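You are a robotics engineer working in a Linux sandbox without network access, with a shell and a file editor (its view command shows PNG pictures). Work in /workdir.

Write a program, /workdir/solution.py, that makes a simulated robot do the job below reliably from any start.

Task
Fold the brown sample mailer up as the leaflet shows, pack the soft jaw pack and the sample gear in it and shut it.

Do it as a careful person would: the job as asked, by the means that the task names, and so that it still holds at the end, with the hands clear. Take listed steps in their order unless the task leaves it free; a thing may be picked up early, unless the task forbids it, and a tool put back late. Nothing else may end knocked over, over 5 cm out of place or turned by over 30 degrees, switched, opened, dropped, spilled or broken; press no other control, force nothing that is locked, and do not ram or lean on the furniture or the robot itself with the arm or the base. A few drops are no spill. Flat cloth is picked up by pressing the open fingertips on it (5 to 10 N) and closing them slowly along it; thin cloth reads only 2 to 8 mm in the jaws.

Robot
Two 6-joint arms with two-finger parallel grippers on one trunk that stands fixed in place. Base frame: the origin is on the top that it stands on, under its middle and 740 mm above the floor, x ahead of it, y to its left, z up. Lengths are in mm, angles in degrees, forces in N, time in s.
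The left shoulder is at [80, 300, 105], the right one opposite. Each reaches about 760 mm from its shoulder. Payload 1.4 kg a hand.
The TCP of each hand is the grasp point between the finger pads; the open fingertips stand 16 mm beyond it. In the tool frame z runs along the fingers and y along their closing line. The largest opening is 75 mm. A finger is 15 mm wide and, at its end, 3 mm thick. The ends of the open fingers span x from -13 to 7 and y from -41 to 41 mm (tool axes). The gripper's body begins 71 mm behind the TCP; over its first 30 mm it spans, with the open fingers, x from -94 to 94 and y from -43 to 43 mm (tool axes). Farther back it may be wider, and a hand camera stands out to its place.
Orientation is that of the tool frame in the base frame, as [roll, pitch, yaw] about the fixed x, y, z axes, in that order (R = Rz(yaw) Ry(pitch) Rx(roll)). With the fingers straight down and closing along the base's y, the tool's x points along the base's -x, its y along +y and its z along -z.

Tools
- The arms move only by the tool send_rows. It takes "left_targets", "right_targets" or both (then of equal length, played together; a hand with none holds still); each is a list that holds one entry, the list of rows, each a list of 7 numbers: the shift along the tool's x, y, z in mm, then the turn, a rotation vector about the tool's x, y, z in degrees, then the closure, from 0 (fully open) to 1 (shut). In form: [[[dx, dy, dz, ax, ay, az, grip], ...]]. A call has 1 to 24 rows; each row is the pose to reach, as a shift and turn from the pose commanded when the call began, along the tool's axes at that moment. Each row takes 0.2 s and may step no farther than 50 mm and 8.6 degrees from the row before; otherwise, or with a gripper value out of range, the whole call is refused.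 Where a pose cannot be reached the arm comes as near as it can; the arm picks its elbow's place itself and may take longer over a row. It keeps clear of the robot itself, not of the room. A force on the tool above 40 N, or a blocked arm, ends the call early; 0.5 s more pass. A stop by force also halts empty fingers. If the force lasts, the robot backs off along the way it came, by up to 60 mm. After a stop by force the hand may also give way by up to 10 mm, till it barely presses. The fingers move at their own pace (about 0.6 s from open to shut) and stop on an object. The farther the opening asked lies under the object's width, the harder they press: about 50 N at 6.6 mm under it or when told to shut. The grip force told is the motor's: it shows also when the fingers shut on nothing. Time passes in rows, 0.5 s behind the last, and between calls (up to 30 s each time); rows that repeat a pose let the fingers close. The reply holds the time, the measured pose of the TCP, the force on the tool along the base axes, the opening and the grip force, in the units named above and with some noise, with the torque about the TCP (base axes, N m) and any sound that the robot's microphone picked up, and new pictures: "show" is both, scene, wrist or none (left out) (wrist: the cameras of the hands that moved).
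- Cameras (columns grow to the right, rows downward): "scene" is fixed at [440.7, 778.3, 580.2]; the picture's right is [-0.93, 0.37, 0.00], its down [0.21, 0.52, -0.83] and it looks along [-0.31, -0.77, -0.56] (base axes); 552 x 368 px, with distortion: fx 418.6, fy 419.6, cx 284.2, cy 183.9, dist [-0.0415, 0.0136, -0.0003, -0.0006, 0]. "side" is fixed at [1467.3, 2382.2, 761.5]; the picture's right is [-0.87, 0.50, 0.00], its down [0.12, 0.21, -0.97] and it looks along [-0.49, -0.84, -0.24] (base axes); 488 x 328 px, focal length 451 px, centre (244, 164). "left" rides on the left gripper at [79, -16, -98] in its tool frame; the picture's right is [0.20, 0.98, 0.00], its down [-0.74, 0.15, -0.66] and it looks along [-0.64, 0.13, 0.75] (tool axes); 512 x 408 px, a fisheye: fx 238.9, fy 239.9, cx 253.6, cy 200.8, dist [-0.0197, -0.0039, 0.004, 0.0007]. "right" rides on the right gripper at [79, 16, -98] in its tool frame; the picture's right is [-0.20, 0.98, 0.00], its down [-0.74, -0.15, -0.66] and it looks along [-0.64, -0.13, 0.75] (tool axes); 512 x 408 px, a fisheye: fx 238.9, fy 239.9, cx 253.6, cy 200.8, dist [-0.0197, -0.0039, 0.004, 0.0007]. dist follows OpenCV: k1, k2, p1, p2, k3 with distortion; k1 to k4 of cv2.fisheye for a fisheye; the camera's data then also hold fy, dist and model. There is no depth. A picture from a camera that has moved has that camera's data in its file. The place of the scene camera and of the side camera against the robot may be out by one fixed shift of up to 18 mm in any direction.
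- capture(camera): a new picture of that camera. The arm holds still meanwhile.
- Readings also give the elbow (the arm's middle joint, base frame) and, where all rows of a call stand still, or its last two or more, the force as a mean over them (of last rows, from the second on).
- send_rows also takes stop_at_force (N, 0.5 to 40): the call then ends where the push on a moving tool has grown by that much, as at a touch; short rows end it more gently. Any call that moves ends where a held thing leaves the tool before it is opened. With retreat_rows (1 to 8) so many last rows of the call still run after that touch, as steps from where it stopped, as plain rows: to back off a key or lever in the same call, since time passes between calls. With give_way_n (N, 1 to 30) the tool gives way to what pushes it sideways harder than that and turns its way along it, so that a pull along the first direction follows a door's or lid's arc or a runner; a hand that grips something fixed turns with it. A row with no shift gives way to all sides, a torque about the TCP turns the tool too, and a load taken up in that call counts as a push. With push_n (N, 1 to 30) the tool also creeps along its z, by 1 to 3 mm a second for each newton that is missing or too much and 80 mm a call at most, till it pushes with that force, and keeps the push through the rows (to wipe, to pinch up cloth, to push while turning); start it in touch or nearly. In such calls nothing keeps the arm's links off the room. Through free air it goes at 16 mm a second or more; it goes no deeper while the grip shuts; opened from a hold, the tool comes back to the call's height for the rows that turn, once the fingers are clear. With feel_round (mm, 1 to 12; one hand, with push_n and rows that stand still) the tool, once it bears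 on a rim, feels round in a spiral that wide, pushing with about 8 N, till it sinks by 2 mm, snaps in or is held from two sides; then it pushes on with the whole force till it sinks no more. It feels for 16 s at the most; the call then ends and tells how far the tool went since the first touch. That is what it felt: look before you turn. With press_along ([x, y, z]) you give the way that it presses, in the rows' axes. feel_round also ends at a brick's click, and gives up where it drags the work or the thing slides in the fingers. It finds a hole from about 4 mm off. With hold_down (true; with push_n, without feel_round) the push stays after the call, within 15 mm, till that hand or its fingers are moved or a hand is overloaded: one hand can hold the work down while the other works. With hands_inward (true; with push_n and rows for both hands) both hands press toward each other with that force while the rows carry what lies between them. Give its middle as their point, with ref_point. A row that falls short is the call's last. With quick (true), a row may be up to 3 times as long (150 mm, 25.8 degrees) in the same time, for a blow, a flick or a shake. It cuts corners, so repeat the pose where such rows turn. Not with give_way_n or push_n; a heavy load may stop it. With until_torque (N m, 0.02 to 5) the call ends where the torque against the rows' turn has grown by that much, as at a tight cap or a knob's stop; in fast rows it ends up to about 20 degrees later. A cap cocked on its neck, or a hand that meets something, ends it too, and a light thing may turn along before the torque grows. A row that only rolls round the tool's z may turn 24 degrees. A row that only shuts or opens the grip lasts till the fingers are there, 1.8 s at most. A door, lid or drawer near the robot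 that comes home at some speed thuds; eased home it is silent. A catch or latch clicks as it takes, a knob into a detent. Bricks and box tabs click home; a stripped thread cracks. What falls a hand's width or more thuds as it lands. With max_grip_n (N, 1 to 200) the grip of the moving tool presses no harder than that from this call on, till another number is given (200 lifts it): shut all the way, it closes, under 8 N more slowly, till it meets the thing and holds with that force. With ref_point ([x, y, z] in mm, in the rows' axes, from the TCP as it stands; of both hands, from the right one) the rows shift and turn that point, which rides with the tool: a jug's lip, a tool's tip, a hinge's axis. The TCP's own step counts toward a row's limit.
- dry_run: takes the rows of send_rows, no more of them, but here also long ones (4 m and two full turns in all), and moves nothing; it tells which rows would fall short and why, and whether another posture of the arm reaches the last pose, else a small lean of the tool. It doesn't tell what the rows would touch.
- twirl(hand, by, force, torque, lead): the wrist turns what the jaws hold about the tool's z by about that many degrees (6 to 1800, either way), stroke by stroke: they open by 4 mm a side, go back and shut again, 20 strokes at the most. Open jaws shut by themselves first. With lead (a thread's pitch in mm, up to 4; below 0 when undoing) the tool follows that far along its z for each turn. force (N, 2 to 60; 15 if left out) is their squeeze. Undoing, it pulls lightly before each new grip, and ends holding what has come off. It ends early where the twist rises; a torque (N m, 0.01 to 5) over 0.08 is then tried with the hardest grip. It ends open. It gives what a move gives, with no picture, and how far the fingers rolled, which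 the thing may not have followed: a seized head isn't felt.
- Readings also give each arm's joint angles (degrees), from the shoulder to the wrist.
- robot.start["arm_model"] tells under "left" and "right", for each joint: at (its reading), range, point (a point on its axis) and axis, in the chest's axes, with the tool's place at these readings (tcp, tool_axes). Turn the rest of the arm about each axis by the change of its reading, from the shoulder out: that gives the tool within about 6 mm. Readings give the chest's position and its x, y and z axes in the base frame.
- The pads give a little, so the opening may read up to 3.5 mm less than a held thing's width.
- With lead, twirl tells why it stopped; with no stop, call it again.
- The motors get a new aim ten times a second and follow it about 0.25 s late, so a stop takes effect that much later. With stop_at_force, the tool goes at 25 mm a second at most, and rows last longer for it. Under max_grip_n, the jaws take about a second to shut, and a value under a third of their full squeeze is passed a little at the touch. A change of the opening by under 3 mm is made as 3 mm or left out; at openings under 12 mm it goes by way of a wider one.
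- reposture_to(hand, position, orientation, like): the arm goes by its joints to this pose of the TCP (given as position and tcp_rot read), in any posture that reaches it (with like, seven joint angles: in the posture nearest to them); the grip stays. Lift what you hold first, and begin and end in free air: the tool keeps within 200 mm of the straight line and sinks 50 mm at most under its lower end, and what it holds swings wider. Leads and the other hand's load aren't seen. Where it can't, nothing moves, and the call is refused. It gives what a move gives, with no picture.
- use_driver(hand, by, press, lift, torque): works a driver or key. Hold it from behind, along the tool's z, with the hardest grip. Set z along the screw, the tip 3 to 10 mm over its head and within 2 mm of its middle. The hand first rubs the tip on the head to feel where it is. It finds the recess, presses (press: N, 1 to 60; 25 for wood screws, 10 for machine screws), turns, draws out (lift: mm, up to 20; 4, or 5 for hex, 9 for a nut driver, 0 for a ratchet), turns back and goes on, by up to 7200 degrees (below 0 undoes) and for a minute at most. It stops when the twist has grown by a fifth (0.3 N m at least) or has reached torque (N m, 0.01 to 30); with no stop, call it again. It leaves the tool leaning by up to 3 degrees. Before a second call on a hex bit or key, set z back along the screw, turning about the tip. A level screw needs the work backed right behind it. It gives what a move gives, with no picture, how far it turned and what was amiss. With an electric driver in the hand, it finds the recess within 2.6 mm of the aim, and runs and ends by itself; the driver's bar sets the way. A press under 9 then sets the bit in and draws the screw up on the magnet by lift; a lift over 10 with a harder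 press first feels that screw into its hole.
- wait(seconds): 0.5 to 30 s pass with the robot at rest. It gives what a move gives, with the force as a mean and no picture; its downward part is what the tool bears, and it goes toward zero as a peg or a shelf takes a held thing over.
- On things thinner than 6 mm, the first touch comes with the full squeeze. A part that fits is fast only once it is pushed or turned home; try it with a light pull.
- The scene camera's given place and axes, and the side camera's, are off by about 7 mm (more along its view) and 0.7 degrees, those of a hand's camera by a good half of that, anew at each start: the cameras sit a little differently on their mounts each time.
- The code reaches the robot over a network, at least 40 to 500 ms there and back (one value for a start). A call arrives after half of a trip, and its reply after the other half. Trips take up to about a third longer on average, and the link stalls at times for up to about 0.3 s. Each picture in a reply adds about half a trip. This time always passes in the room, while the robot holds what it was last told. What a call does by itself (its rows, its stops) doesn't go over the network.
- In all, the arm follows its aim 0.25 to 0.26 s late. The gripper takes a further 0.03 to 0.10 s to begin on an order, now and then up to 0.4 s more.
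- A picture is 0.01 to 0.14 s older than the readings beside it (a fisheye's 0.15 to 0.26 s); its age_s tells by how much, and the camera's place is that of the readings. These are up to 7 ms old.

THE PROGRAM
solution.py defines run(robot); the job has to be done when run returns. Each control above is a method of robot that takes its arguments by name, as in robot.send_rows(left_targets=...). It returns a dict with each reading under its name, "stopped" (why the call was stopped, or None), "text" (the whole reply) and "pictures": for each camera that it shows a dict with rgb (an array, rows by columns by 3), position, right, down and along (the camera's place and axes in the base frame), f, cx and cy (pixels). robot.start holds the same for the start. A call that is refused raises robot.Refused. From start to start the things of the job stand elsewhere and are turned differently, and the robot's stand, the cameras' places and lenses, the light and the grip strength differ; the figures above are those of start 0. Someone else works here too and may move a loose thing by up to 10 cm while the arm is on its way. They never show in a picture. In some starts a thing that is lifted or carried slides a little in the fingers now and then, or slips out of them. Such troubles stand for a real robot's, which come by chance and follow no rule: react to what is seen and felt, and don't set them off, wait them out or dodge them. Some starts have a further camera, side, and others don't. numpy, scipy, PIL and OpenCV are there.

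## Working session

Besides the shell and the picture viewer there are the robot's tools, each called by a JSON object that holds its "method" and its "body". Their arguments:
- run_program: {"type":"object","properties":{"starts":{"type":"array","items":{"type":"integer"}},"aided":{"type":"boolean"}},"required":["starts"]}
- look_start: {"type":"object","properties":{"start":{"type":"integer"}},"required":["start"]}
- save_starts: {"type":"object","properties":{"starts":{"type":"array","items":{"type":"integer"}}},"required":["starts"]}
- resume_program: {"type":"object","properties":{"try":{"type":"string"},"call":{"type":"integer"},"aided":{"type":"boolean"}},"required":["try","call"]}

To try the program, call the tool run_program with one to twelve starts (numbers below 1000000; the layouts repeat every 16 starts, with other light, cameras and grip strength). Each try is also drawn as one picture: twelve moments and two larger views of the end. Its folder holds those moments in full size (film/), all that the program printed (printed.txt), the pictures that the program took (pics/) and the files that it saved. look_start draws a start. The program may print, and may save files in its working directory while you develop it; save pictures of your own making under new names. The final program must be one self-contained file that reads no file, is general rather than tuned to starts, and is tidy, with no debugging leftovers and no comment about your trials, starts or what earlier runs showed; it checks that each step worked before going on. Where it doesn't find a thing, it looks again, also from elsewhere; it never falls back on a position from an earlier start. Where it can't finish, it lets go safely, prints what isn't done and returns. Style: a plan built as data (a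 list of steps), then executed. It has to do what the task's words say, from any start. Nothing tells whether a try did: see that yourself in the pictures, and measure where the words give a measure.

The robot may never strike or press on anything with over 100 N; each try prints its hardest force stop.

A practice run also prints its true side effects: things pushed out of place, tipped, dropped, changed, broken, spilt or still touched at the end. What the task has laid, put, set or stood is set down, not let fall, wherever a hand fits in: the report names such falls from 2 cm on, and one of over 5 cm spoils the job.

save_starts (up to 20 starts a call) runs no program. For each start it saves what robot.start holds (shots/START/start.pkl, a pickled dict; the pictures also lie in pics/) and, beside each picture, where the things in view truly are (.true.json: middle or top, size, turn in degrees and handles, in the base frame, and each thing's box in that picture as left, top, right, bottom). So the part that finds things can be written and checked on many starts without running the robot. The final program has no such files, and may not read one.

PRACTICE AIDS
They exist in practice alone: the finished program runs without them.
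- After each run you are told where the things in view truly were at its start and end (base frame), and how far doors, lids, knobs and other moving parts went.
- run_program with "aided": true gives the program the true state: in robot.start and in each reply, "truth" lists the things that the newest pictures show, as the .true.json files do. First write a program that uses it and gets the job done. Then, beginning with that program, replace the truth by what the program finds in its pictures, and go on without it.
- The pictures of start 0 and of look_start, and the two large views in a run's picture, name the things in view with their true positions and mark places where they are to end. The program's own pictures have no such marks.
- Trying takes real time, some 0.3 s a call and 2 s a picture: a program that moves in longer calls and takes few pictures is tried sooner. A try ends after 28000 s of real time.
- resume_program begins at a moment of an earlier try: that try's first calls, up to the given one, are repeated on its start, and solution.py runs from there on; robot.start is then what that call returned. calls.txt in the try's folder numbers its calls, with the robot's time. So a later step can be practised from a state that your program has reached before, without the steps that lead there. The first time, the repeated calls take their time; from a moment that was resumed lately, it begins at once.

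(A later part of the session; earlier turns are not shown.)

```bash
cd /workdir && wc -l src/*.py && cat src/ops.py
```

```text
   86 src/belief.py
   56 src/cam.py
  100 src/dbg.py
  141 src/dev.py
   28 src/e1.py
   12 src/e10.py
   35 src/e11.py
   38 src/e12.py
   14 src/e13.py
   13 src/e14.py
   13 src/e15.py
   10 src/e16.py
   27 src/e2.py
   34 src/e3.py
   30 src/e4.py
   21 src/e5.py
   30 src/e6.py
   27 src/e7.py
   31 src/e8.py
   18 src/e9.py
   73 src/kin.py
   85 src/model.py
  287 src/ops.py
   39 src/prim.py
  156 src/rig.py
   41 src/touch.py
  132 src/track.py
  139 src/track_old.py
 1716 total
def place_at(x, y, yaw):
    return pose(rot(Z, yaw), (x, y, 0))


def raised(aim, z):
    return shifted(aim, (0, 0, z))


def backed(aim, by):
    """The aim drawn back along the fingers."""
    return Aim(aim.T @ pose(p=(0, 0, -by)), aim.width)


def spoke(deg):
    return np.array([np.cos(np.radians(deg)), 0, np.sin(np.radians(deg))])


def park(rig, *sides):
    rig.move({s: [Aim(inv(rig.belief.mailer()) @ hand((300, 310 * SIGN[s], 120), -30 * SIGN[s], 10), rig.width[s])] for s in sides}, 40, 8, by_joints=True)


def hold(rig, s, aim, force=16):
    rig.move({s: [raised(aim, 25)]}, 35, 8, by_joints=True)
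    rig.move({s: [raised(aim, 4), aim, pressing(aim, (0, 0, -force))]}, mm=10)


def let_go(rig, s, z=50):
    aim = Aim(rig.aim(s).T, rig.width[s])
    rig.move({s: [aim, raised(aim, 6), raised(aim, z)]})


def carry(rig, stops, sides=SIDES):
    """Takes the standing front wall between the fingers and slides the mailer through these places."""
    M, rest = rig.belief.mailer(), rig.belief.angles()["front"]

    def grasp(g, y, wall=90, width=0):
        return mirrored(Aim(hand((57, y, 1.5) + 36 * spoke(wall), 90, 8, 90 - wall), width), g)

    def path(*grip):
        return [Aim(inv(M) @ place_at(*p) @ grasp(*grip).T, 0) for p in stops]

    s, *grip = rig.choose({(s, g, y): {s: [grasp(g, y)] + path(g, y)} for s in sides for g in (1, -1) for y in (-35, 35)})
    print(s, grip)
    park(rig, OTHER[s])
    around = grasp(*grip, rest, 30)
    rig.move({s: [backed(around, 60)]}, 35, 8, by_joints=True)
    rig.move({s: [around]}, max_grip_n=15)
    rig.move({s: [grasp(*grip, rest)] * 4 + [grasp(*grip)]})
    rig.say("gripped", s)
    rig.move({s: path(*grip)}, 20, 6)
    rig.belief.x[Belief.PLACE] = stops[-1]
    rig.belief.shake(3, 2)
    rig.move({s: [grasp(*grip, 80)] + [grasp(*grip, 80, 30)] * 3 + [backed(grasp(*grip, 80, 30), 60)]})
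    return s


Pinch = namedtuple("Pinch", "edge length way ahead", defaults=[0])


def pinch(P, angle, width, down=0, lift=0, inward=0, low=0, out=0):
    """P.edge lies on a flap's edge, x outward. One fingertip is at that edge, the other in the flap's crease."""
    F = P.edge @ pose(p=(out - P.length, 0, CARD)) @ pose(rot(Y, np.degrees((CARD + low) / P.length) - angle))
    aim = pressing(Aim(F @ hand((P.length / 2, 0, P.ahead / 12), 90 * P.way, P.ahead), width), -down * Z, F[:3, 3])
    return pressing(aim, F[:3, 2] * lift - F[:3, 0] * inward, moved(F, X * P.length))


def pinch_up(rig, s, P, angle, spare=0):
    """Squeezes a flap between its edge and its crease, and holds it tilted up until it keeps a bend."""
    wide, shut = P.length + spare, P.length - 15
    rig.move({s: [raised(pinch(P, 12, wide), 35)]}, 35, 8, by_joints=True)
    rig.look(s)
    rig.move({s: [raised(pinch(P, 0, wide, out=5), 8)]}, mm=15, max_grip_n=11)
    rig.move({s: [pinch(P, 0, wide, low=1.5, out=5), pinch(P, 0, wide, 0, -2, 0, 1.5, 5), pinch(P, 0, wide, 0, -2, 1.2, 1.5, -6)]}, mm=4)
    P = P._replace(edge=P.edge @ pose(p=(inv(P.edge) @ rig.tips(s))[:3, 3] * (1, 1, 0) + X * wide / 2))
    rig.move({s: [pinch(P, 0, wide, 5, -2, 2, 1), pinch(P, 0, wide, 14, -2, 2, 0.5)] + [pinch(P, 0, shut, 14, -2, 2, 0.5)] * 4})
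    o = f"pinch {rig.last[s + '_gripper_width']}/{rig.last[s + '_grasp_force']}"
    rig.move({s: [pinch(P, a, shut, 14, a / 20, 2) for a in (angle / 2, angle)]}, 60, 5, max_grip_n=13)
    rig.call("wait", seconds=4)
    held = rig.last[s + "_gripper_width"] > shut + 4
    o += f" {rig.last[s + '_gripper_width']}/{rig.last[s + '_grasp_force']}"
    free = pinch(P, angle, 75)
    rig.move({s: [pinch(P, angle, shut, 8), pressing(free, -3 * Z), free, raised(free, 5), raised(pinch(P, angle - 10, 75), 45)]})
    rig.picture(s); rig.cheat(); rig.say(o)
    rig.belief.shake(3, 1)
    return held


def lift_front(rig):
    ways = {(s, y, way): Pinch(pose(p=(117.5, y, 0)), 60, way) for s in SIDES for y in (-70, -35, 35, 70) for way in (1, -1)}
    key = rig.choose({key: {key[0]: [pinch(P, angle, 60) for angle in (0, 38)]} for key, P in ways.items()})
    print(key)
    park(rig, OTHER[key[0]])
    any(pinch_up(rig, key[0], ways[key], 38, spare) for spare in (0, 1.5, -1, 0))
    return key[0]


def raise_front(rig, top=136):
    rest = rig.belief.angles()["front"]

    def push(g, angle, bearing=True):
        p = (57, -50, 1.5) + np.interp(angle, [60, 110], [60, 54]) * spoke(angle) + 1.5 * spoke(angle - 90)
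        p[2] -= np.interp(angle, [60, 110], [10, -2])
        aim = Aim(hand(p, 90, np.interp(angle, [60, 130], [28, 20])) @ pose(p=(0, 37.5, 0)), 75)
        force = (0.1 + (angle - rest) / 35) * spoke(angle + 90) - np.interp(angle, [20, 55], [4.5, 0]) * spoke(angle)
        return mirrored(pressing(aim, force * bearing, p), g)

    holder = Aim(hand((-45, 62, 3), -90, 30), 75)
    s = rig.choose({s: {s: [push(-SIGN[s], a) for a in (20, 90, top)], OTHER[s]: [mirrored(holder, -SIGN[s])]} for s in SIDES})
    g = -SIGN[s]
    print(s)
    park(rig, OTHER[s])
    rig.move({s: [shifted(push(g, rest - 3, False), (15, 0, 50))]}, 35, 8, by_joints=True)
    rig.look(s)
    hold(rig, OTHER[s], mirrored(holder, g), 18)
    rig.move({s: [shifted(push(g, rest - 3, False), (12, 0, 0))]}, mm=20)
    rig.move({s: [push(g, a) for a in (rest, *np.arange(rest, top, 10), top)]}, mm=10)
    rig.call("wait", seconds=5)
    rig.picture(s); rig.say("held", s)
    back = [push(g, a, False) for a in np.arange(top, 65, -12)]
    rig.move({s: back + [shifted(back[-1], (12, 0, 0)), shifted(back[-1], (12, 0, 45))]}, mm=20)
    let_go(rig, OTHER[s], 70)
    rig.belief.expect("front", 78, 5)
    rig.picture(s); rig.say("free"); rig.cheat()
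    rig.belief.shake(3, 2)
    return s


def raise_back(rig, top=137, y=-55):
    def push(angle, bearing=True):
        lean = 90 - np.interp(angle, [47, 70, 90, 138], [14, 26, 38, 52])
        return touch({"back": angle}, "back", (-111, y), (-90, 0, lean), rests={"back": 0} if bearing else None)

    def rod(x, z, slope):
        return Aim(hand((x, y, z), -90, 0, 90 - slope), 0)

    rig.move({"right": [rod(-300, 50, 45)]}, 35, 8, by_joints=True)
    rig.look("right")
    hold(rig, "left", Aim(hand((18, y, 3), -90, 0, -27), 0))
    rig.move({"right": [rod(-296, 8, 36), rod(-288, 3, 36), rod(-268, 3, 36)]}, 12)
    rig.picture("right"); rig.say("under", "right")
    rig.move({"right": [rod(-258, 35, 25), rod(-238, 70, 16)]}, 12)
    rig.picture("right"); rig.say("up", "right")
    rig.move({"right": [rod(-190, 70, 14), rod(-150, 58, 13), rod(-115, 46, 13)]}, 15)
    rig.picture("right"); rig.say("entered", "right")
    rig.move({"right": [push(a) for a in np.linspace(47, 90, 5)]}, mm=10)
    rig.picture("right"); rig.say("90", "right")
    rig.move({"right": [push(a) for a in np.linspace(90, top, 6)]}, mm=10)
    rig.call("wait", seconds=5)
    rig.picture("right"); rig.say("held", "right")
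    back = [push(a, False) for a in np.linspace(top, 72, 6)]
    rig.move({"right": back + [shifted(back[-1], (-60, 0, 20)), rod(-220, 120, 60)]}, mm=20)
    let_go(rig, "left", 70)
    rig.belief.expect("back", 75, 5)
    rig.picture("right"); rig.say("free"); rig.cheat()
    rig.belief.shake(3, 2)


def worker(g):
    """With the front wall towards the robot: the hand on the mailer's side g."""
    return "right" if g > 0 else "left"


def side_name(g):
    return "left" if g > 0 else "right"


EAR_TOP = 135


def ear_push(wall, upright, angle, bearing=True, gap=0.0):
    start, end = {"front": ((88, 312, -5, -24), (78, 312, 41, -36)), "back": ((-92, 153, -9, 48), (-80, 153, 30, 28))}[wall]
    x, *turn = np.add(start, np.subtract(end, start) * angle / EAR_TOP)
    name, upright = f"left {wall} ear", upright + np.interp(angle, [0, 45, 90, EAR_TOP], [0, 7, 3, -4]) * bearing
    return touch({wall: upright, name: angle}, name, (x, 138), turn, rests={name: 0} if bearing else None, gap=gap)


def fold_ear(rig, g, wall):
    s, name, upright = worker(g), f"{side_name(g)} {wall} ear", rig.belief.angles()[wall]

    def push(*args):
        return mirrored(ear_push(wall, upright, *args), g)

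    rig.move({s: [raised(backed(push(0, False, 14), 30), 55)]}, 35, 8, by_joints=True)
    rig.move({s: [push(0, False, 14)]})
    rig.picture(s); rig.say("behind", s)
    rig.move({s: [push(a) for a in np.linspace(0, EAR_TOP, 10)]}, mm=12)
    rig.call("wait", seconds=4)
    rig.picture(s); rig.say("held", s)
    free = push(65, False, 6)
    rig.move({s: [push(110, False), push(85, False), free, raised(backed(free, 30), 45)]})
    rig.belief.expect(name, 80, 6)
    rig.picture(s); rig.say("free"); rig.cheat()


def hold_base(rig, g):
    """The hand that isn't on side g presses the base down."""
    holder = mirrored(Aim(hand((6, -29, 3), 90, 33, 5), 0), g)
    rig.move({worker(-g): [shifted(holder, (10, -50 * g, 110))]}, 35, 8, by_joints=True)
    rig.look(worker(-g))
    hold(rig, worker(-g), holder)


def release_base(rig, g):
    let_go(rig, worker(-g), 40)
    rig.move({worker(-g): [shifted(rig.aim(worker(-g)), (10, -50 * g, 70))]})


def fold_ears(rig, g):
    park(rig, worker(g))
    hold_base(rig, g)
    for wall in ("back", "front"):
        fold_ear(rig, g, wall)
    release_base(rig, g)


def lift_side(rig, g):
    s = worker(g)
    park(rig, OTHER[s])
    P = Pinch(pose(rot(Z, 90 * g), (36, 225.7 * g, 0)), 57, g, 10)
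    any(pinch_up(rig, s, P, 33, spare) for spare in (0, 1.5, -1, 0))
    rig.belief.expect(side_name(g) + " inner", 14, 3)


# The leading fingertip's y and z, the hand's lean, the opening, and the force along y and z.
ROLL = np.array([(242, 5, 52, 0, 0, 0), (210, 3, 52, 0, 0, 0), (190, 50, 55, 0, 0, 0.3), (150, 86, 55, 45, -0.2, 0), (112, 96, 55, 58, -0.4, -0.2),
                 (85, 95, 52, 60, -0.5, -0.4), (62, 86, 43, 60, -0.4, -0.9), (50, 55, 17, 56, -0.2, -1.5), (74, 33, 0, 28, -0.6, -1.5), (90, 32, -3, 10, -1, -1)])


def roll(u):
    y, z, lean, width, *force = (np.interp(u, range(len(ROLL)), column) for column in ROLL.T)
    T = pose(rot(X, -lean), (np.interp(u, [1, 4, 9], [15, 29, 25]), y, z)) @ hand((0, 0, 0), 180, np.interp(u, [1, 4, 9], [0, 12, 35])) @ pose(p=(0, -width / 2, 0))
    return pressing(Aim(T, width), (0, *force))


def hold_front(rig, g):
    """The hand that isn't on side g takes the front wall, sets it upright and presses it down."""
    s, rest = worker(-g), rig.belief.angles()["front"]

    def grasp(wall, width=0):
        return mirrored(Aim(pose(rot(Y, 90 - wall), (57, -55, 1.5)) @ hand((0, 0, 34), 90, 35), width), g)

    rig.move({s: [backed(grasp(rest, 30), 60)]}, 35, 8, by_joints=True)
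    rig.look(s)
    rig.move({s: [grasp(rest, 30)]}, max_grip_n=30)
    rig.move({s: [grasp(rest)] * 4 + [grasp(91), pressing(grasp(91), (0, 0, -10))]})
    rig.picture(s); rig.say("front held", s)


def release(rig, s):
    aim = Aim(rig.aim(s).T, rig.width[s])
    free = aim._replace(width=30)
    rig.move({s: [aim, free, free, free, backed(free, 65)]})


def roll_side(rig, g, holder):
    s, last = worker(g), len(ROLL) - 1
    rig.move({s: [mirrored(raised(roll(0), 50), g)]}, 35, 8, by_joints=True, max_grip_n=25)
    holder(rig, g)
    rig.move({s: [mirrored(roll(0), g)]})
    for k in range(1, len(ROLL)):
        rig.move({s: [mirrored(roll(u), g) for u in np.linspace(k - 1, k, 5)[1:]]}, mm=12)
        if k > 2: rig.picture(s); rig.say(f"roll {k}", s)
    for force in (25, 50):
        rig.move({s: [mirrored(roll(last), g)._replace(width=0)] * 8}, max_grip_n=force)
        rig.picture(s); rig.say("squeezed", s)
    release(rig, s)
    for part in ("outer", "top", "inner", "front ear", "back ear"):
        rig.belief.expect(f"{side_name(g)} {part}", 90, 2)
    release(rig, worker(-g))
    rig.picture(s); rig.say("free"); rig.cheat()


def hold_back(rig, g):
    """The hand that isn't on side g takes the back ear there, and holds the back wall upright and the base down by it."""
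    s, angles = worker(-g), rig.belief.angles()
    rest, ear = angles["back"], angles[f"{side_name(-g)} back ear"]

    def grasp(wall, ear, width=0, down=0, at=None):
        T = pose(rot(Y, wall - 90), (-57, 95, 1.5)) @ pose(rot(Z, -ear)) @ hand((0, 42, 28), 270, 45)
        return mirrored(pressing(Aim(T, width), (0, 0, -down), at), -g)

    rig.move({s: [raised(grasp(rest, ear, 30), 60)]}, 35, 8, by_joints=True)
    rig.look(s)
    rig.move({s: [grasp(rest, ear, 30)]}, max_grip_n=50)
    rig.move({s: [grasp(rest, ear)] * 4 + [grasp(rest / 2 + 45, ear, 0, 2), grasp(91, 70, 0, 5), grasp(92, 70, 0, 11, (-14, 65, 30))]}, mm=6)
    rig.belief.expect("back", 91, 2)
    rig.picture(s); rig.say("back held", s)
```

```bash
cd /workdir && cat src/rig.py src/touch.py src/dbg.py src/e16.py
```

```text
from collections import namedtuple

STIFFNESS = np.array([80, 80, 80, 10, 10, 10.0])
LONGEST_LEAD = 92
FRICTION = np.array([0.2, 0.4, 0.4, 0.3, 0.3, 0.35])

# In the mailer's frame: the pose of the point between the fingertips, the opening, the force (N) and the torque (N m) to press with.
Aim = namedtuple("Aim", "T width load", defaults=[np.zeros((2, 3))])


class Trouble(Exception):
    pass


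def between(A, B, t):
    turn = Rot.from_matrix(A[:3, :3].T @ B[:3, :3]).as_rotvec()
    return pose(A[:3, :3] @ Rot.from_rotvec(turn * t).as_matrix(), A[:3, 3] + (B[:3, 3] - A[:3, 3]) * t)


def apart(A, B):
    d = difference(A, B)
    return np.linalg.norm(d[:3]), np.linalg.norm(d[3:])


def hand(p, yaw, ahead=0.0, aside=0.0):
    """Fingertips at p, the camera looking along yaw; the fingers lean ahead, then to their left."""
    return pose(rot(Z, yaw) @ rot(X, aside) @ rot(Y, 180 - ahead), p)


def pressing(aim, force, at=None):
    """The aim with a further force, which acts at a point or else between the fingertips."""
    lever = np.zeros(3) if at is None else np.asarray(at) - aim.T[:3, 3]
    return aim._replace(load=aim.load + [force, np.cross(lever, force) / 1000])


def shifted(aim, by):
    return aim._replace(T=pose(p=by) @ aim.T)


class Rig:
    """Moves the fingertips to true places in the mailer's frame, and keeps the belief up to date."""

    def __init__(self, robot):
        self.robot, self.last = robot, dict(robot.start)
        self.belief = Belief({s: inv(self.reading(s)) @ Cam(robot.start["pictures"][s]).T for s in SIDES})
        self.width = {s: self.last[s + "_gripper_width"] for s in SIDES}
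        self.sent, self.goal, self.load, self.drag = {}, {}, {}, {}
        for s in SIDES:
            self.reset(s)

    def call(self, name, **args):
        reply = getattr(self.robot, name)(**args)
        self.last.update(reply)
        return reply

    def reading(self, s):
        return from_rpy(self.last[s + "_position"], self.last[s + "_tcp_rot"])

    def joints(self, s):
        return ik(s, self.reading(s))

    def tips(self, s):
        """Where the point between the fingertips is now, in the mailer's frame."""
        return inv(self.belief.mailer()) @ self.belief.tool(s, self.joints(s)) @ TIP

    def reset(self, s):
        """Makes the pose that the arm is in its commanded pose."""
        self.sent[s], self.goal[s] = self.reading(s), self.joints(s)
        self.load[s], self.drag[s] = np.zeros((2, 3)), np.zeros(6)
        self.call("reposture_to", hand=s, position=self.sent[s][:3, 3].tolist(), orientation=rpy(self.sent[s]).tolist())

    def solve(self, s, T):
        q = self.belief.joints(s, self.belief.mailer() @ T @ inv(TIP))
        if q is None or (q < LO).any() or (q > HI).any():
            raise Trouble(f"the {s} hand cannot reach {T[:3, 3].round()} {q}")
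        return q

    def choose(self, ways):
        """The key of the way, given as aims for each hand, that keeps farthest from the joints' limits."""
        def margin(key):
            try:
                q = np.array([self.solve(s, aim.T) for s, aims in ways[key].items() for aim in aims])
            except Trouble:
                return -99
            return np.minimum(q - LO - (0, 50, 20, 0, 15, 0), HI - q - (0, 0, 20, 0, 15, 0)).min()

        return max(ways, key=margin)

    def aim(self, s):
        M = self.belief.mailer()
        return Aim(inv(M) @ self.belief.tool(s, self.goal[s]) @ TIP, self.width[s], self.load[s] @ M[:3, :3])

    def move(self, paths, mm=25, deg=6, by_joints=False, **options):
        """Plays a list of aims for each hand, in step with each other, at so many mm and degrees a row."""
        rows = {s: [] for s in paths}
        here = {s: self.aim(s) for s in paths}
        for k in range(max(len(p) for p in paths.values())):
            there = {s: p[min(k, len(p) - 1)] for s, p in paths.items()}
            spans = np.array([apart(here[s].T, there[s].T) for s in paths]) / (mm, deg)
            pushes = [np.linalg.norm(here[s].load - there[s].load) / 5 for s in paths]
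            count = int(np.ceil(max(spans.max() * (1.3 if by_joints else 1), *pushes, 0.5)))
            for s in paths:
                a, b = here[s], there[s]
                qa, qb = self.solve(s, a.T), self.solve(s, b.T)
                for t in np.arange(1, count + 1) / count:
                    q = qa + (qb - qa) * t if by_joints else self.solve(s, between(a.T, b.T, t))
                    load = (a.load + (b.load - a.load) * t) @ self.belief.mailer()[:3, :3].T
                    rows[s].append((self.command(s, q, load), b.width))
            here = there
        return self.send(rows, **options)

    def command(self, s, q, load):
        """The pose to command so that the soft joints come to q while the fingertips press with that load."""
        self.drag[s] = np.clip(self.drag[s] + (q - self.goal[s]) / 0.5, -1, 1)
        self.goal[s], self.load[s] = q, load
        J = jacobian(s, q, (fk(s, q) @ TIP)[:3, 3])
        lead = J.T @ np.r_[load[0] / 1000, load[1]] / STIFFNESS
        lead /= max(1, np.linalg.norm(J[:3] @ lead) / LONGEST_LEAD)
        return fk(s, np.clip(q + np.degrees(lead) + FRICTION * self.drag[s], LO + 0.5, HI - 0.5))

    def send(self, rows, **options):
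        steps, before = {s: [] for s in rows}, dict(self.sent)
        for k in range(len(next(iter(rows.values())))):
            count = int(np.ceil(max(max(np.divide(apart(before[s], rows[s][k][0]), (140, 25) if options.get("quick") else (48, 8.4))) for s in rows) + 1e-6))
            for s in rows:
                T, width = rows[s][k]
                steps[s] += [(between(before[s], T, t), width) for t in np.arange(1, count + 1) / count]
                before[s] = T
        for k in range(0, len(next(iter(steps.values()))), 24):
            targets = {}
            for s, part in steps.items():
                part = part[k:k + 24]
                targets[s + "_targets"] = [[[*difference(self.sent[s], T).tolist(), float(np.clip(1 - w / 75, 0, 1))] for T, w in part]]
                self.sent[s], self.width[s] = part[-1]
            reply = self.call("send_rows", **targets, **options)
            if reply["stopped"] or "out of reach" in reply["text"]:
                for s in rows:
                    self.reset(s)
                raise Trouble(reply["stopped"] or [line for line in reply["text"].split("\n") if "out of reach" in line][0])

    def grip(self, s, width, rows=2, **options):
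        self.send({s: [(self.sent[s], width)] * rows}, **options)

    def picture(self, s):
        return View(self.call("capture", camera=s)["pictures"][s])

    def look(self, s, fingertips=False):
        view, width = self.picture(s), self.last[s + "_gripper_width"]
        if fingertips:
            pixels = find_fingertips(view, self.belief.mount(s), width)
            if pixels is not None:
                self.belief.see_fingertips(s, view, pixels, width)
        fit = self.belief.fit(s, self.joints(s), view)
        if fit["score"] > 0.4:
            self.belief.accept(fit)
        return fit
CREASE = 1.05e-3 * np.pi / 180
RISE = np.arange(0, 52, 2.0)
FINGER = np.array([(x, y, -h) for h in RISE for x in np.linspace(-5.5 - np.interp(h, [0, 16, 36, 56], [0, 13, 31, 58]), 5.5, 8)
                   for y in (0, np.interp(h, [0, 16, 36, 56], [2.5, 6, 12, 21]))])


def mirrored(aim, g):
    """The aim for the mailer's left side (g = 1), or its mirror image for the right side (g = -1)."""
    S = np.diag([1, g, 1, 1.0])
    return Aim(S @ aim.T @ S, aim.width, aim.load * [(1, g, 1), (g, 1, g)])


def crease_torque(name, angle, rest=0.0):
    """What it takes (N m) to hold a crease at an angle; it yields, but springs back in part."""
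    outline = PANELS[name][3]
    return CREASE * np.linalg.norm(outline[0] - outline[-1]) * min(angle - rest, 0.42 * angle + 7)


def fold_force(frames, p, torques):
    """The least force at p that gives these torques about the creases."""
    levers = []
    for name in torques:
        _, hinge, way, _ = PANELS[name]
        levers.append(np.cross(frames[name][:3, :3] @ np.cross(way, Z), p - moved(frames[name], hinge)) / 1000)
    J = np.array(levers)
    return np.linalg.solve(J.T @ J + 0.006 ** 2 * np.eye(3), J.T @ list(torques.values()))


def touch(angles, name, point, turn, width=0.0, lead=1, rests=None, gap=0.0):
    """The aim at which a finger bears on the outer face of a flap near a point of it, and holds it at these angles."""
    frames = folded(angles)
    T = hand(moved(frames[name], (*point, 0)), *turn)
    fingers = [FINGER * (1, lead, 1)] + [FINGER * (1, -lead, 1)] * (width == 0)
    P = moved(inv(frames[name]) @ T, np.vstack(fingers))
    P = P[depth_inside(PANELS[name][3], P[:, :2]) > -0.5]
    deepest = P[P[:, 2].argmax()]
    T = pose(p=-frames[name][:3, 2] * (deepest[2] + gap)) @ T @ pose(p=(0, -lead * width / 2, 0))
    if rests is None:
        return Aim(T, width)
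    at = moved(frames[name], (*deepest[:2], 0))
    return pressing(Aim(T, width), fold_force(frames, at, {n: crease_torque(n, angles[n], rests[n]) for n in rests}), at)
import pickle, copy, os
np.set_printoptions(precision=1, suppress=True, linewidth=200)
LOG = []
MARKS = {}
TRUE = {}
SWAP = {"left": "right", "right": "left"}


def my_name(n):
    n = n.replace("brown sample mailer", "").strip()
    if not n: return "M"
    w = [SWAP.get(x, x) for x in n.split() if x != "wall"]
    if "wing" in w: w = [x for x in w if x != "lid"]
    if "tuck" in w: w = ["tuck"]
    return " ".join(w)


def short(n):
    return n if " " not in n else "".join(w[0] for w in n.split())


class Probe(Rig):
    tag = ""

    def call(self, name, **args):
        reply = Rig.call(self, name, **args)
        self.n = getattr(self, "n", 0) + 1
        self.truth(reply)
        LOG.append(dict(n=self.n, tag=self.tag, name=name, d={k: v for k, v in reply.items() if k != "arm_model"}, x=self.belief.x.copy(),
                        P=self.belief.P.copy() if reply.get("pictures") else None, sent=dict(self.sent), goal=dict(self.goal), mounts=self.belief.mounts))
        return reply

    def truth(self, reply):
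        t = reply.get("truth") or []
        if isinstance(t, dict): t = t.get("things", t)
        if reply.get("pictures"):
            self.fresh = {my_name(x["name"]): x for x in t}
            TRUE.update(self.fresh)

    def folds(self, least=1.5):
        F = getattr(self, "fresh", {}); told = self.__dict__.setdefault("told", {})
        m = F.get("M"); o = []
        if m:
            v = (*map(int, m["centre"][:2]), int((m["yaw"] - 90) % 360), m["tilt"])
            if told.get("M") != v: o.append(f"M{v}")
            told["M"] = v
        for n in FOLDS:
            if n in F and abs(F[n]["now"] - told.get(n, 0)) >= least:
                told[n] = F[n]["now"]; o.append(f"{short(n)}={told[n]:.0f}")
        return " ".join(o)

    def cheat(self):
        for n in FOLDS:
            if n in self.fresh: self.belief.expect(n, self.fresh[n]["now"], 0.7)

    def relook(self, s):
        """takes the place from the truth roughly, then looks"""
        self.picture(s); self.cheat(); m = self.fresh["M"]; old = self.belief.x[Belief.PLACE].copy()
        self.belief.x[Belief.PLACE] = (*m["centre"][:2], old[2] + (m["yaw"] - 90 - old[2] + 90) % 180 - 90); self.belief.shake(2, 1)
        f = self.look(s); self.say(f"expected {old} seen {self.belief.x[Belief.PLACE]} score {f['score']:.2f}")

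    def say(self, tag, s=None):
        o = f"{self.n} {tag}: "
        if s:
            T = self.tips(s); A = self.aim(s).T
            v = lambda a: ",".join(f"{x:.0f}" for x in a)
            o += f"{s[0]}({v(T[:3, 3])}) e({v(T[:3, 3] - A[:3, 3])}) w{self.last[s + '_gripper_width']}/{self.last[s + '_grasp_force']:.0f} F({v(np.array(self.last[s + '_contact_force']) @ self.belief.mailer()[:3, :3])}) "
        snd = [l for l in self.last["text"].split("\n") if "sound" in l or "click" in l]
        print(o + self.folds(), *snd)

    def save(self):
        pickle.dump(LOG, open("log.pkl", "wb"))
        pickle.dump(MARKS, open("marks.pkl", "wb"))

    def mark(self, name):
        state = {k: v for k, v in self.__dict__.items() if k not in ("robot", "belief", "last")}
        MARKS[name] = copy.deepcopy((state, self.belief.__dict__, {k: v for k, v in self.last.items() if k != "pictures"}))
        print("mark", name, self.n)

    @classmethod
    def resume(cls, robot, run, name):
        import glob
        state, belief, last = pickle.load(open(glob.glob(f"/workdir/runs/{run}*/marks.pkl")[0], "rb"))[name]
        r = cls.__new__(cls)
        r.__dict__.update(state); r.robot, r.last = robot, last
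        r.belief = Belief.__new__(Belief); r.belief.__dict__.update(belief)
        return r

    def begin(self):
        self.truth(self.robot.start)
        m = TRUE["M"]
        self.belief.x[Belief.PLACE] = (*m["centre"][:2], m["yaw"] - 90)

    def calibrate(self):
        for k, (x, y, z, yaw, ahead, aside) in enumerate([(30, 170, 90, 80, 15, 0), (80, 150, 70, 115, 20, 15), (-10, 160, 70, 55, 10, -20), (60, 150, 60, 90, 25, 0)]):
            M = self.belief.mailer()
            self.move({s: [Aim(inv(M) @ hand((255 + x, 0.6 * M[1, 3] + g * y, z), -g * yaw, ahead, g * aside), 75)] for s, g in SIGN.items()}, mm=40, deg=8, by_joints=True)
            for s in SIDES:
                f = self.look(s, k in (0, 3))
                if k == 3: print("cal", s, round(f["score"], 2), f["x"][:6])
def run(robot):
    r = Probe.resume(robot, "037", "ears")
    try:
        park(r, "right")
        hold_front(r, 1); release(r, "left"); r.relook("left")
        r.mark("righted")
        roll_side(r, -1, hold_back)
        r.mark("rolled")
    finally:
        r.save()
```

```bash
cd /workdir && cat runs/041_start4/printed.txt; ls runs/041_start4 runs/041_start4/film; cat tools/show.py; cat src/model.py src/belief.py
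```

```text
179 front held: l(56,-58,32) e(-1,-3,-3) w2.5/28 F(1,-0,8) M(278, 6, 179, 0) front=91 back=68 lid=4 lfe=83 ri=11 rfe=86 rbe=80
182 expected [284.1   4.  179.1] seen [281.7   5.  178.8] score 0.44: front=79 li=11
mark righted 182
188 back held: r(-13,114,22) e(3,5,-6) w2.2/55 F(1,0,8) M(278, 5, 178, 0) back=92 lbe=68
193 roll 3: l(23,-164,64) e(-1,-1,-3) w44.7/1 F(-2,-3,-0) M(276, 4, 179, 0) ro=5 rt=36 ri=28
195 roll 4: l(26,-132,69) e(-3,-3,-3) w58.0/0 F(-1,-2,1) rt=67 ri=37
197 roll 5: l(27,-105,69) e(-1,-2,-2) w61.0/0 F(2,-1,-0) rt=99 ri=34
199 roll 6: l(27,-86,65) e(-0,-2,-1) w61.0/0 F(1,-2,-0) rt=113 ri=31
201 roll 7: l(26,-78,45) e(-0,-1,-2) w55.0/0 F(2,-1,0) ro=-0 rt=121 rbe=83
203 roll 8: l(26,-86,32) e(1,2,-1) w31.5/1 F(1,-1,0) rt=128 ri=30 rfe=89 rbe=89
205 roll 9: l(26,-90,31) e(1,5,-1) w9.3/0 F(-2,0,1) rt=130 rbe=91
207 squeezed: l(26,-90,32) e(1,5,-1) w2.5/28 F(0,-1,1) M(275, 4, 179, 0) lbe=70 rfe=91
209 squeezed: l(27,-90,31) e(2,5,-1) w2.2/55 F(1,-1,1) M(275, 3, 180, 0)
212 free: M(274, 7, 178, 0) rt=77 ri=17 rfe=86 rbe=80
mark rolled 212
runs/041_start4:
calls.txt
film
film.png
log.pkl
marks.pkl
pics
printed.txt
solution.py

runs/041_start4/film:
00_391s.png
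01_391s.png
02_414s.png
03_414s.png
04_414s.png
05_436s.png
06_436s.png
07_460s.png
08_460s.png
09_460s.png
10_461s.png
11_461s.png
"""show.py RUN[_start] cols scale [crop=l,t,r,b] [ov] n n n : pictures of these calls from log.pkl -> pics/m.png"""
exec(open('/workdir/tools/common.py').read())
r=sys.argv[1]; run=glob.glob(f'/workdir/runs/{int(r.split("_")[0]):03d}_start'+(r.split('_')[1] if '_' in r else '*'))[0]
L={l['n']:l for l in load(run)}; cols,sc=int(sys.argv[2]),float(sys.argv[3]); A=sys.argv[4:]; crop=None; ov='ov' in A
for a in A:
    if a.startswith('crop='): crop=list(map(int,a[5:].split(',')))
ims=[]
for n in [int(a) for a in A if a.isdigit()]:
    for k,p in L[n]['d']['pictures'].items():
        im=cv2.resize(np.asarray(p['rgb'])[...,::-1],None,fx=sc,fy=sc,interpolation=cv2.INTER_CUBIC if sc>1 else cv2.INTER_AREA)
        if ov and k in SIDES:
            l=L.get(n+1,L[n]); B=Belief(l['mounts']); B.x=l['x']; v=View(p); T=B.eye(k,ik(k,reading(L[n]['d'] if k+'_position' in L[n]['d'] else L[n-1]['d'],k)))
            m=match_edges(v,T,B.angles(),2.5); uv=v.project(edge_points(folded(B.angles()),T[:3,3])[0],T)
            for q,s,g in zip(uv,m['seen'],m['found']&(abs(m['offset'])<1.2)):
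                if s: cv2.circle(im,tuple(int(round((u+.5)*sc-.5)) for u in q),1,(0,255,0) if g else (0,0,255),-1)
        c=crop or ([30,0,480,408] if k in SIDES else [0,0,552,368])
        im=im[int(c[1]*sc):int(c[3]*sc),int(c[0]*sc):int(c[2]*sc)].copy()
        cv2.putText(im,f'{n} {k}',(3,14),0,.5,(0,255,255),1); ims.append(im)
h=max(i.shape[0] for i in ims);w=max(i.shape[1] for i in ims)
W=np.zeros((h*((len(ims)+cols-1)//cols),w*cols,3),np.uint8)
for k,i in enumerate(ims): W[h*(k//cols):h*(k//cols)+i.shape[0],w*(k%cols):w*(k%cols)+i.shape[1]]=i
cv2.imwrite('/workdir/pics/m.png',W)
CARD = 3.0


def build_panels():
    """name: (parent, a point of the crease, the way out from it, outline on the flat blank)."""
    def whole(half):
        return half + [(x, -y) for x, y in reversed(half)]

    panels = {
        "base": (None, (0, 0), (1, 0), [(57, -98.3), (57, 98.3), (-57, 98.3), (-57, -98.3)]),
        "front": ("base", (57, 0), (1, 0), whole([(57, 95), (118, 95)])),
        "back": ("base", (-57, 0), (-1, 0), whole([(-57, 95), (-118.5, 95)])),
        "lid": ("back", (-118.5, 0), (-1, 0), whole([(-118.5, 87), (-228, 87)])),
        "tuck": ("lid", (-228, 0), (-1, 0), whole([(-228, 82.7), (-261.7, 82.5), (-271.5, 79.8), (-280.2, 70.9), (-283, 61)])),
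    }
    ear = [(60.4, 95), (60.8, 145.8), (62, 147.7), (99.9, 147.7), (114.1, 122.7), (115.8, 95)]
    wing = [(-120.9, 87), (-123.6, 101), (-133.6, 115.1), (-150.9, 129.4), (-167.1, 139.2), (-203.1, 139.2), (-221.8, 87)]
    for side, s in SIGN.items():
        def put(name, parent, y, outline):
            panels[f"{side} {name}"] = (parent, (0, s * y), (0, s), [(a, s * b) for a, b in outline])

        put("outer", "base", 98.3, [(57.6, 98.3), (58, 159.5), (-58, 159.5), (-57.6, 98.3)])
        put("top", f"{side} outer", 159.5, [(54, 159.5), (54, 166.3), (-54, 166.3), (-54, 159.5)])
        put("inner", f"{side} top", 166.3, [(54, 166.3), (51.1, 225.7), (-51.1, 225.7), (-54, 166.3)])
        put("front ear", "front", 95, ear)
        put("back ear", "back", 95, [(-a, b) for a, b in ear])
        put("wing", "lid", 87, wing)
    return {k: (p, np.array([*h, CARD / 2]), np.array([*u, 0.0]), np.array(o, float)) for k, (p, h, u, o) in panels.items()}


PANELS = build_panels()
NAMES = list(PANELS)


def folded(angles):
    """For each panel, what takes its points on the flat blank to their place in the mailer's frame."""
    out = {}
    for name, (parent, hinge, way, _) in PANELS.items():
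        if parent is None:
            out[name] = np.eye(4)
        elif not angles.get(name):
            out[name] = out[parent]
        else:
            R = rot(np.cross(way, Z), angles[name])
            out[name] = out[parent] @ pose(R, hinge - R @ hinge)
    return out


def depth_inside(outline, xy):
    """How far points lie inside a convex outline (below 0 outside)."""
    d = np.roll(outline, -1, 0) - outline
    n = np.c_[-d[:, 1], d[:, 0]] / np.linalg.norm(d, axis=1)[:, None]
    n *= np.sign(((outline.mean(0) - outline) * n).sum(1))[:, None]
    return (xy @ n.T - (outline * n).sum(1)).min(-1)


def build_edges(step=3.0):
    """Points on the cut edges of the blank: panel number, place, outward normal."""
    rows = []

    def add(i, a, b, inner):
        length = np.linalg.norm(b - a)
        n = np.array([b[1] - a[1], a[0] - b[0]]) / length
        n *= np.sign((a - inner) @ n)
        for t in np.arange(2.0, length - 1.5, step):
            rows.append((i, *(a + (b - a) * t / length), *n))

    for i, (name, (parent, _, _, outline)) in enumerate(PANELS.items()):
        for a, b in zip(outline, outline[1:]) if parent else ():
            add(i, a, b, outline.mean(0))
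    for sx in (1, -1):
        for sy in (1, -1):
            slot = np.array([(18, 89.6), (18, 94.3), (42, 94.3), (42, 89.6), (18, 89.6)]) * (sx, sy)
            for a, b in zip(slot, slot[1:]):
                add(0, a, b, a + b - slot[:4].mean(0))
    rows = np.array(rows)
    index, xy, normal = rows[:, 0].astype(int), rows[:, 1:3], rows[:, 3:]
    joined = np.any([depth_inside(p[3], xy + 0.8 * normal) > 0 for p in PANELS.values()], 0) & (index > 0)
    notch = (xy[:, 0] > 110) & (abs(xy[:, 1]) < 12)
    tab = (abs(xy[:, 1]) > 225) & (abs(abs(xy[:, 0]) - 30) < 12)
    keep = ~(joined | notch | tab)
    return index[keep], xy[keep], normal[keep]


EDGE_PANEL, EDGE_XY, EDGE_NORMAL = build_edges()
FOLDS = NAMES[1:]
TIP = pose(p=(1.5, 0, 16))
inv = np.linalg.inv


def slopes(f, x, h=0.01):
    y = f(x)
    return np.array([(f(x + h * e) - y) / h for e in np.eye(len(x))]).T


class Belief:
    """A Kalman filter over each arm's hidden errors, the mailer's place and the angles of its folds."""

    JOINTS = {"left": slice(0, 6), "right": slice(18, 24)}
    STAND = {"left": slice(6, 12), "right": slice(24, 30)}
    MOUNT = {"left": slice(12, 18), "right": slice(30, 36)}
    PLACE, ANGLES = slice(36, 39), slice(39, None)

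    def __init__(self, mounts):
        arm = [1, 0.5, 0.7, 2.5, 1.5, 1.7, 3, 3, 2, 0.2, 0.4, 0.5, 4, 4, 6, 0.4, 0.4, 0.4]
        self.P = np.diag(np.r_[arm, arm, 10, 10, 3, np.full(len(FOLDS), 0.2)] ** 2)
        self.x = np.zeros(len(self.P))
        for s in SIDES:
            self.x[self.STAND[s]] = (0, 0, -1.5, 0, -0.7, 0)
        self.mounts = mounts

    def mailer(self, x=None):
        place = (self.x if x is None else x)[self.PLACE]
        return pose(rot(Z, place[2]), (place[0], place[1], 0))

    def angles(self):
        return dict(zip(FOLDS, self.x[self.ANGLES]))

    def tool(self, s, q, x=None):
        """Where the tool truly is when the joints read q."""
        x = self.x if x is None else x
        return nudge(np.eye(4), x[self.STAND[s]]) @ fk(s, q + x[self.JOINTS[s]])

    def joints(self, s, T):
        """What the joints read when the tool truly is at T."""
        q = ik(s, inv(nudge(np.eye(4), self.x[self.STAND[s]])) @ T)
        return None if q is None else q - self.x[self.JOINTS[s]]

    def mount(self, s, x=None):
        return nudge(self.mounts[s], (self.x if x is None else x)[self.MOUNT[s]])

    def eye(self, s, q, x=None):
        """The hand's camera in the mailer's frame."""
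        return inv(self.mailer(x)) @ self.tool(s, q, x) @ self.mount(s, x)

    def measure(self, f, value, doubt):
        H = slopes(f, self.x)
        K = self.P @ H.T @ inv(H @ self.P @ H.T + np.diag(np.full(len(H), doubt) ** 2))
        self.x = self.x + K @ (value - f(self.x))
        self.P = self.P - K @ H @ self.P

    def see_fingertips(self, s, view, pixels, width):
        tips = [(6, k * (width / 2 + 1.2), 15.5) for k in (1, -1)]
        self.measure(lambda x: view.project(tips, self.mount(s, x)).ravel(), pixels.ravel(), 0.4)

    def shake(self, mm, deg):
        """The mailer may have slid."""
        self.P[self.PLACE, self.PLACE] += np.diag([mm, mm, deg]) ** 2

    def expect(self, name, angle, doubt):
        i = self.ANGLES.start + FOLDS.index(name)
        self.x[i], self.P[i], self.P[:, i] = angle, 0, 0
        self.P[i, i] = doubt ** 2

    def fit(self, s, q, view):
        """Fits a picture of the mailer; accept() takes the result in."""
        T, angles = self.eye(s, q), self.x[self.ANGLES]
        H = slopes(lambda x: np.r_[difference(T, self.eye(s, q, x)), x[self.ANGLES]], self.x)
        S = H @ self.P @ H.T + np.diag(np.r_[[0.6] * 3, [0.25] * 3, [0.3] * len(FOLDS)] ** 2)
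        spread = 1.5 * np.sqrt(np.trace(S[:3, :3])) + 4 * np.sqrt(np.trace(S[3:6, 3:6]))
        reaches = [r for r in (20, 12) if r < 2.5 * spread] + [7, 4, 2.5]

        def state(d):
            return nudge(T, d), dict(zip(FOLDS, angles + d[6:]))

        fit = fit_card(view, state, S, reaches)
        K = self.P @ H.T @ inv(S)
        return dict(fit, state=state(fit["x"]), mean=self.x + K @ fit["x"], spread=self.P - K @ (S - fit["cov"]) @ K.T)

    def accept(self, fit):
        self.x, self.P = fit["mean"], fit["spread"]
```

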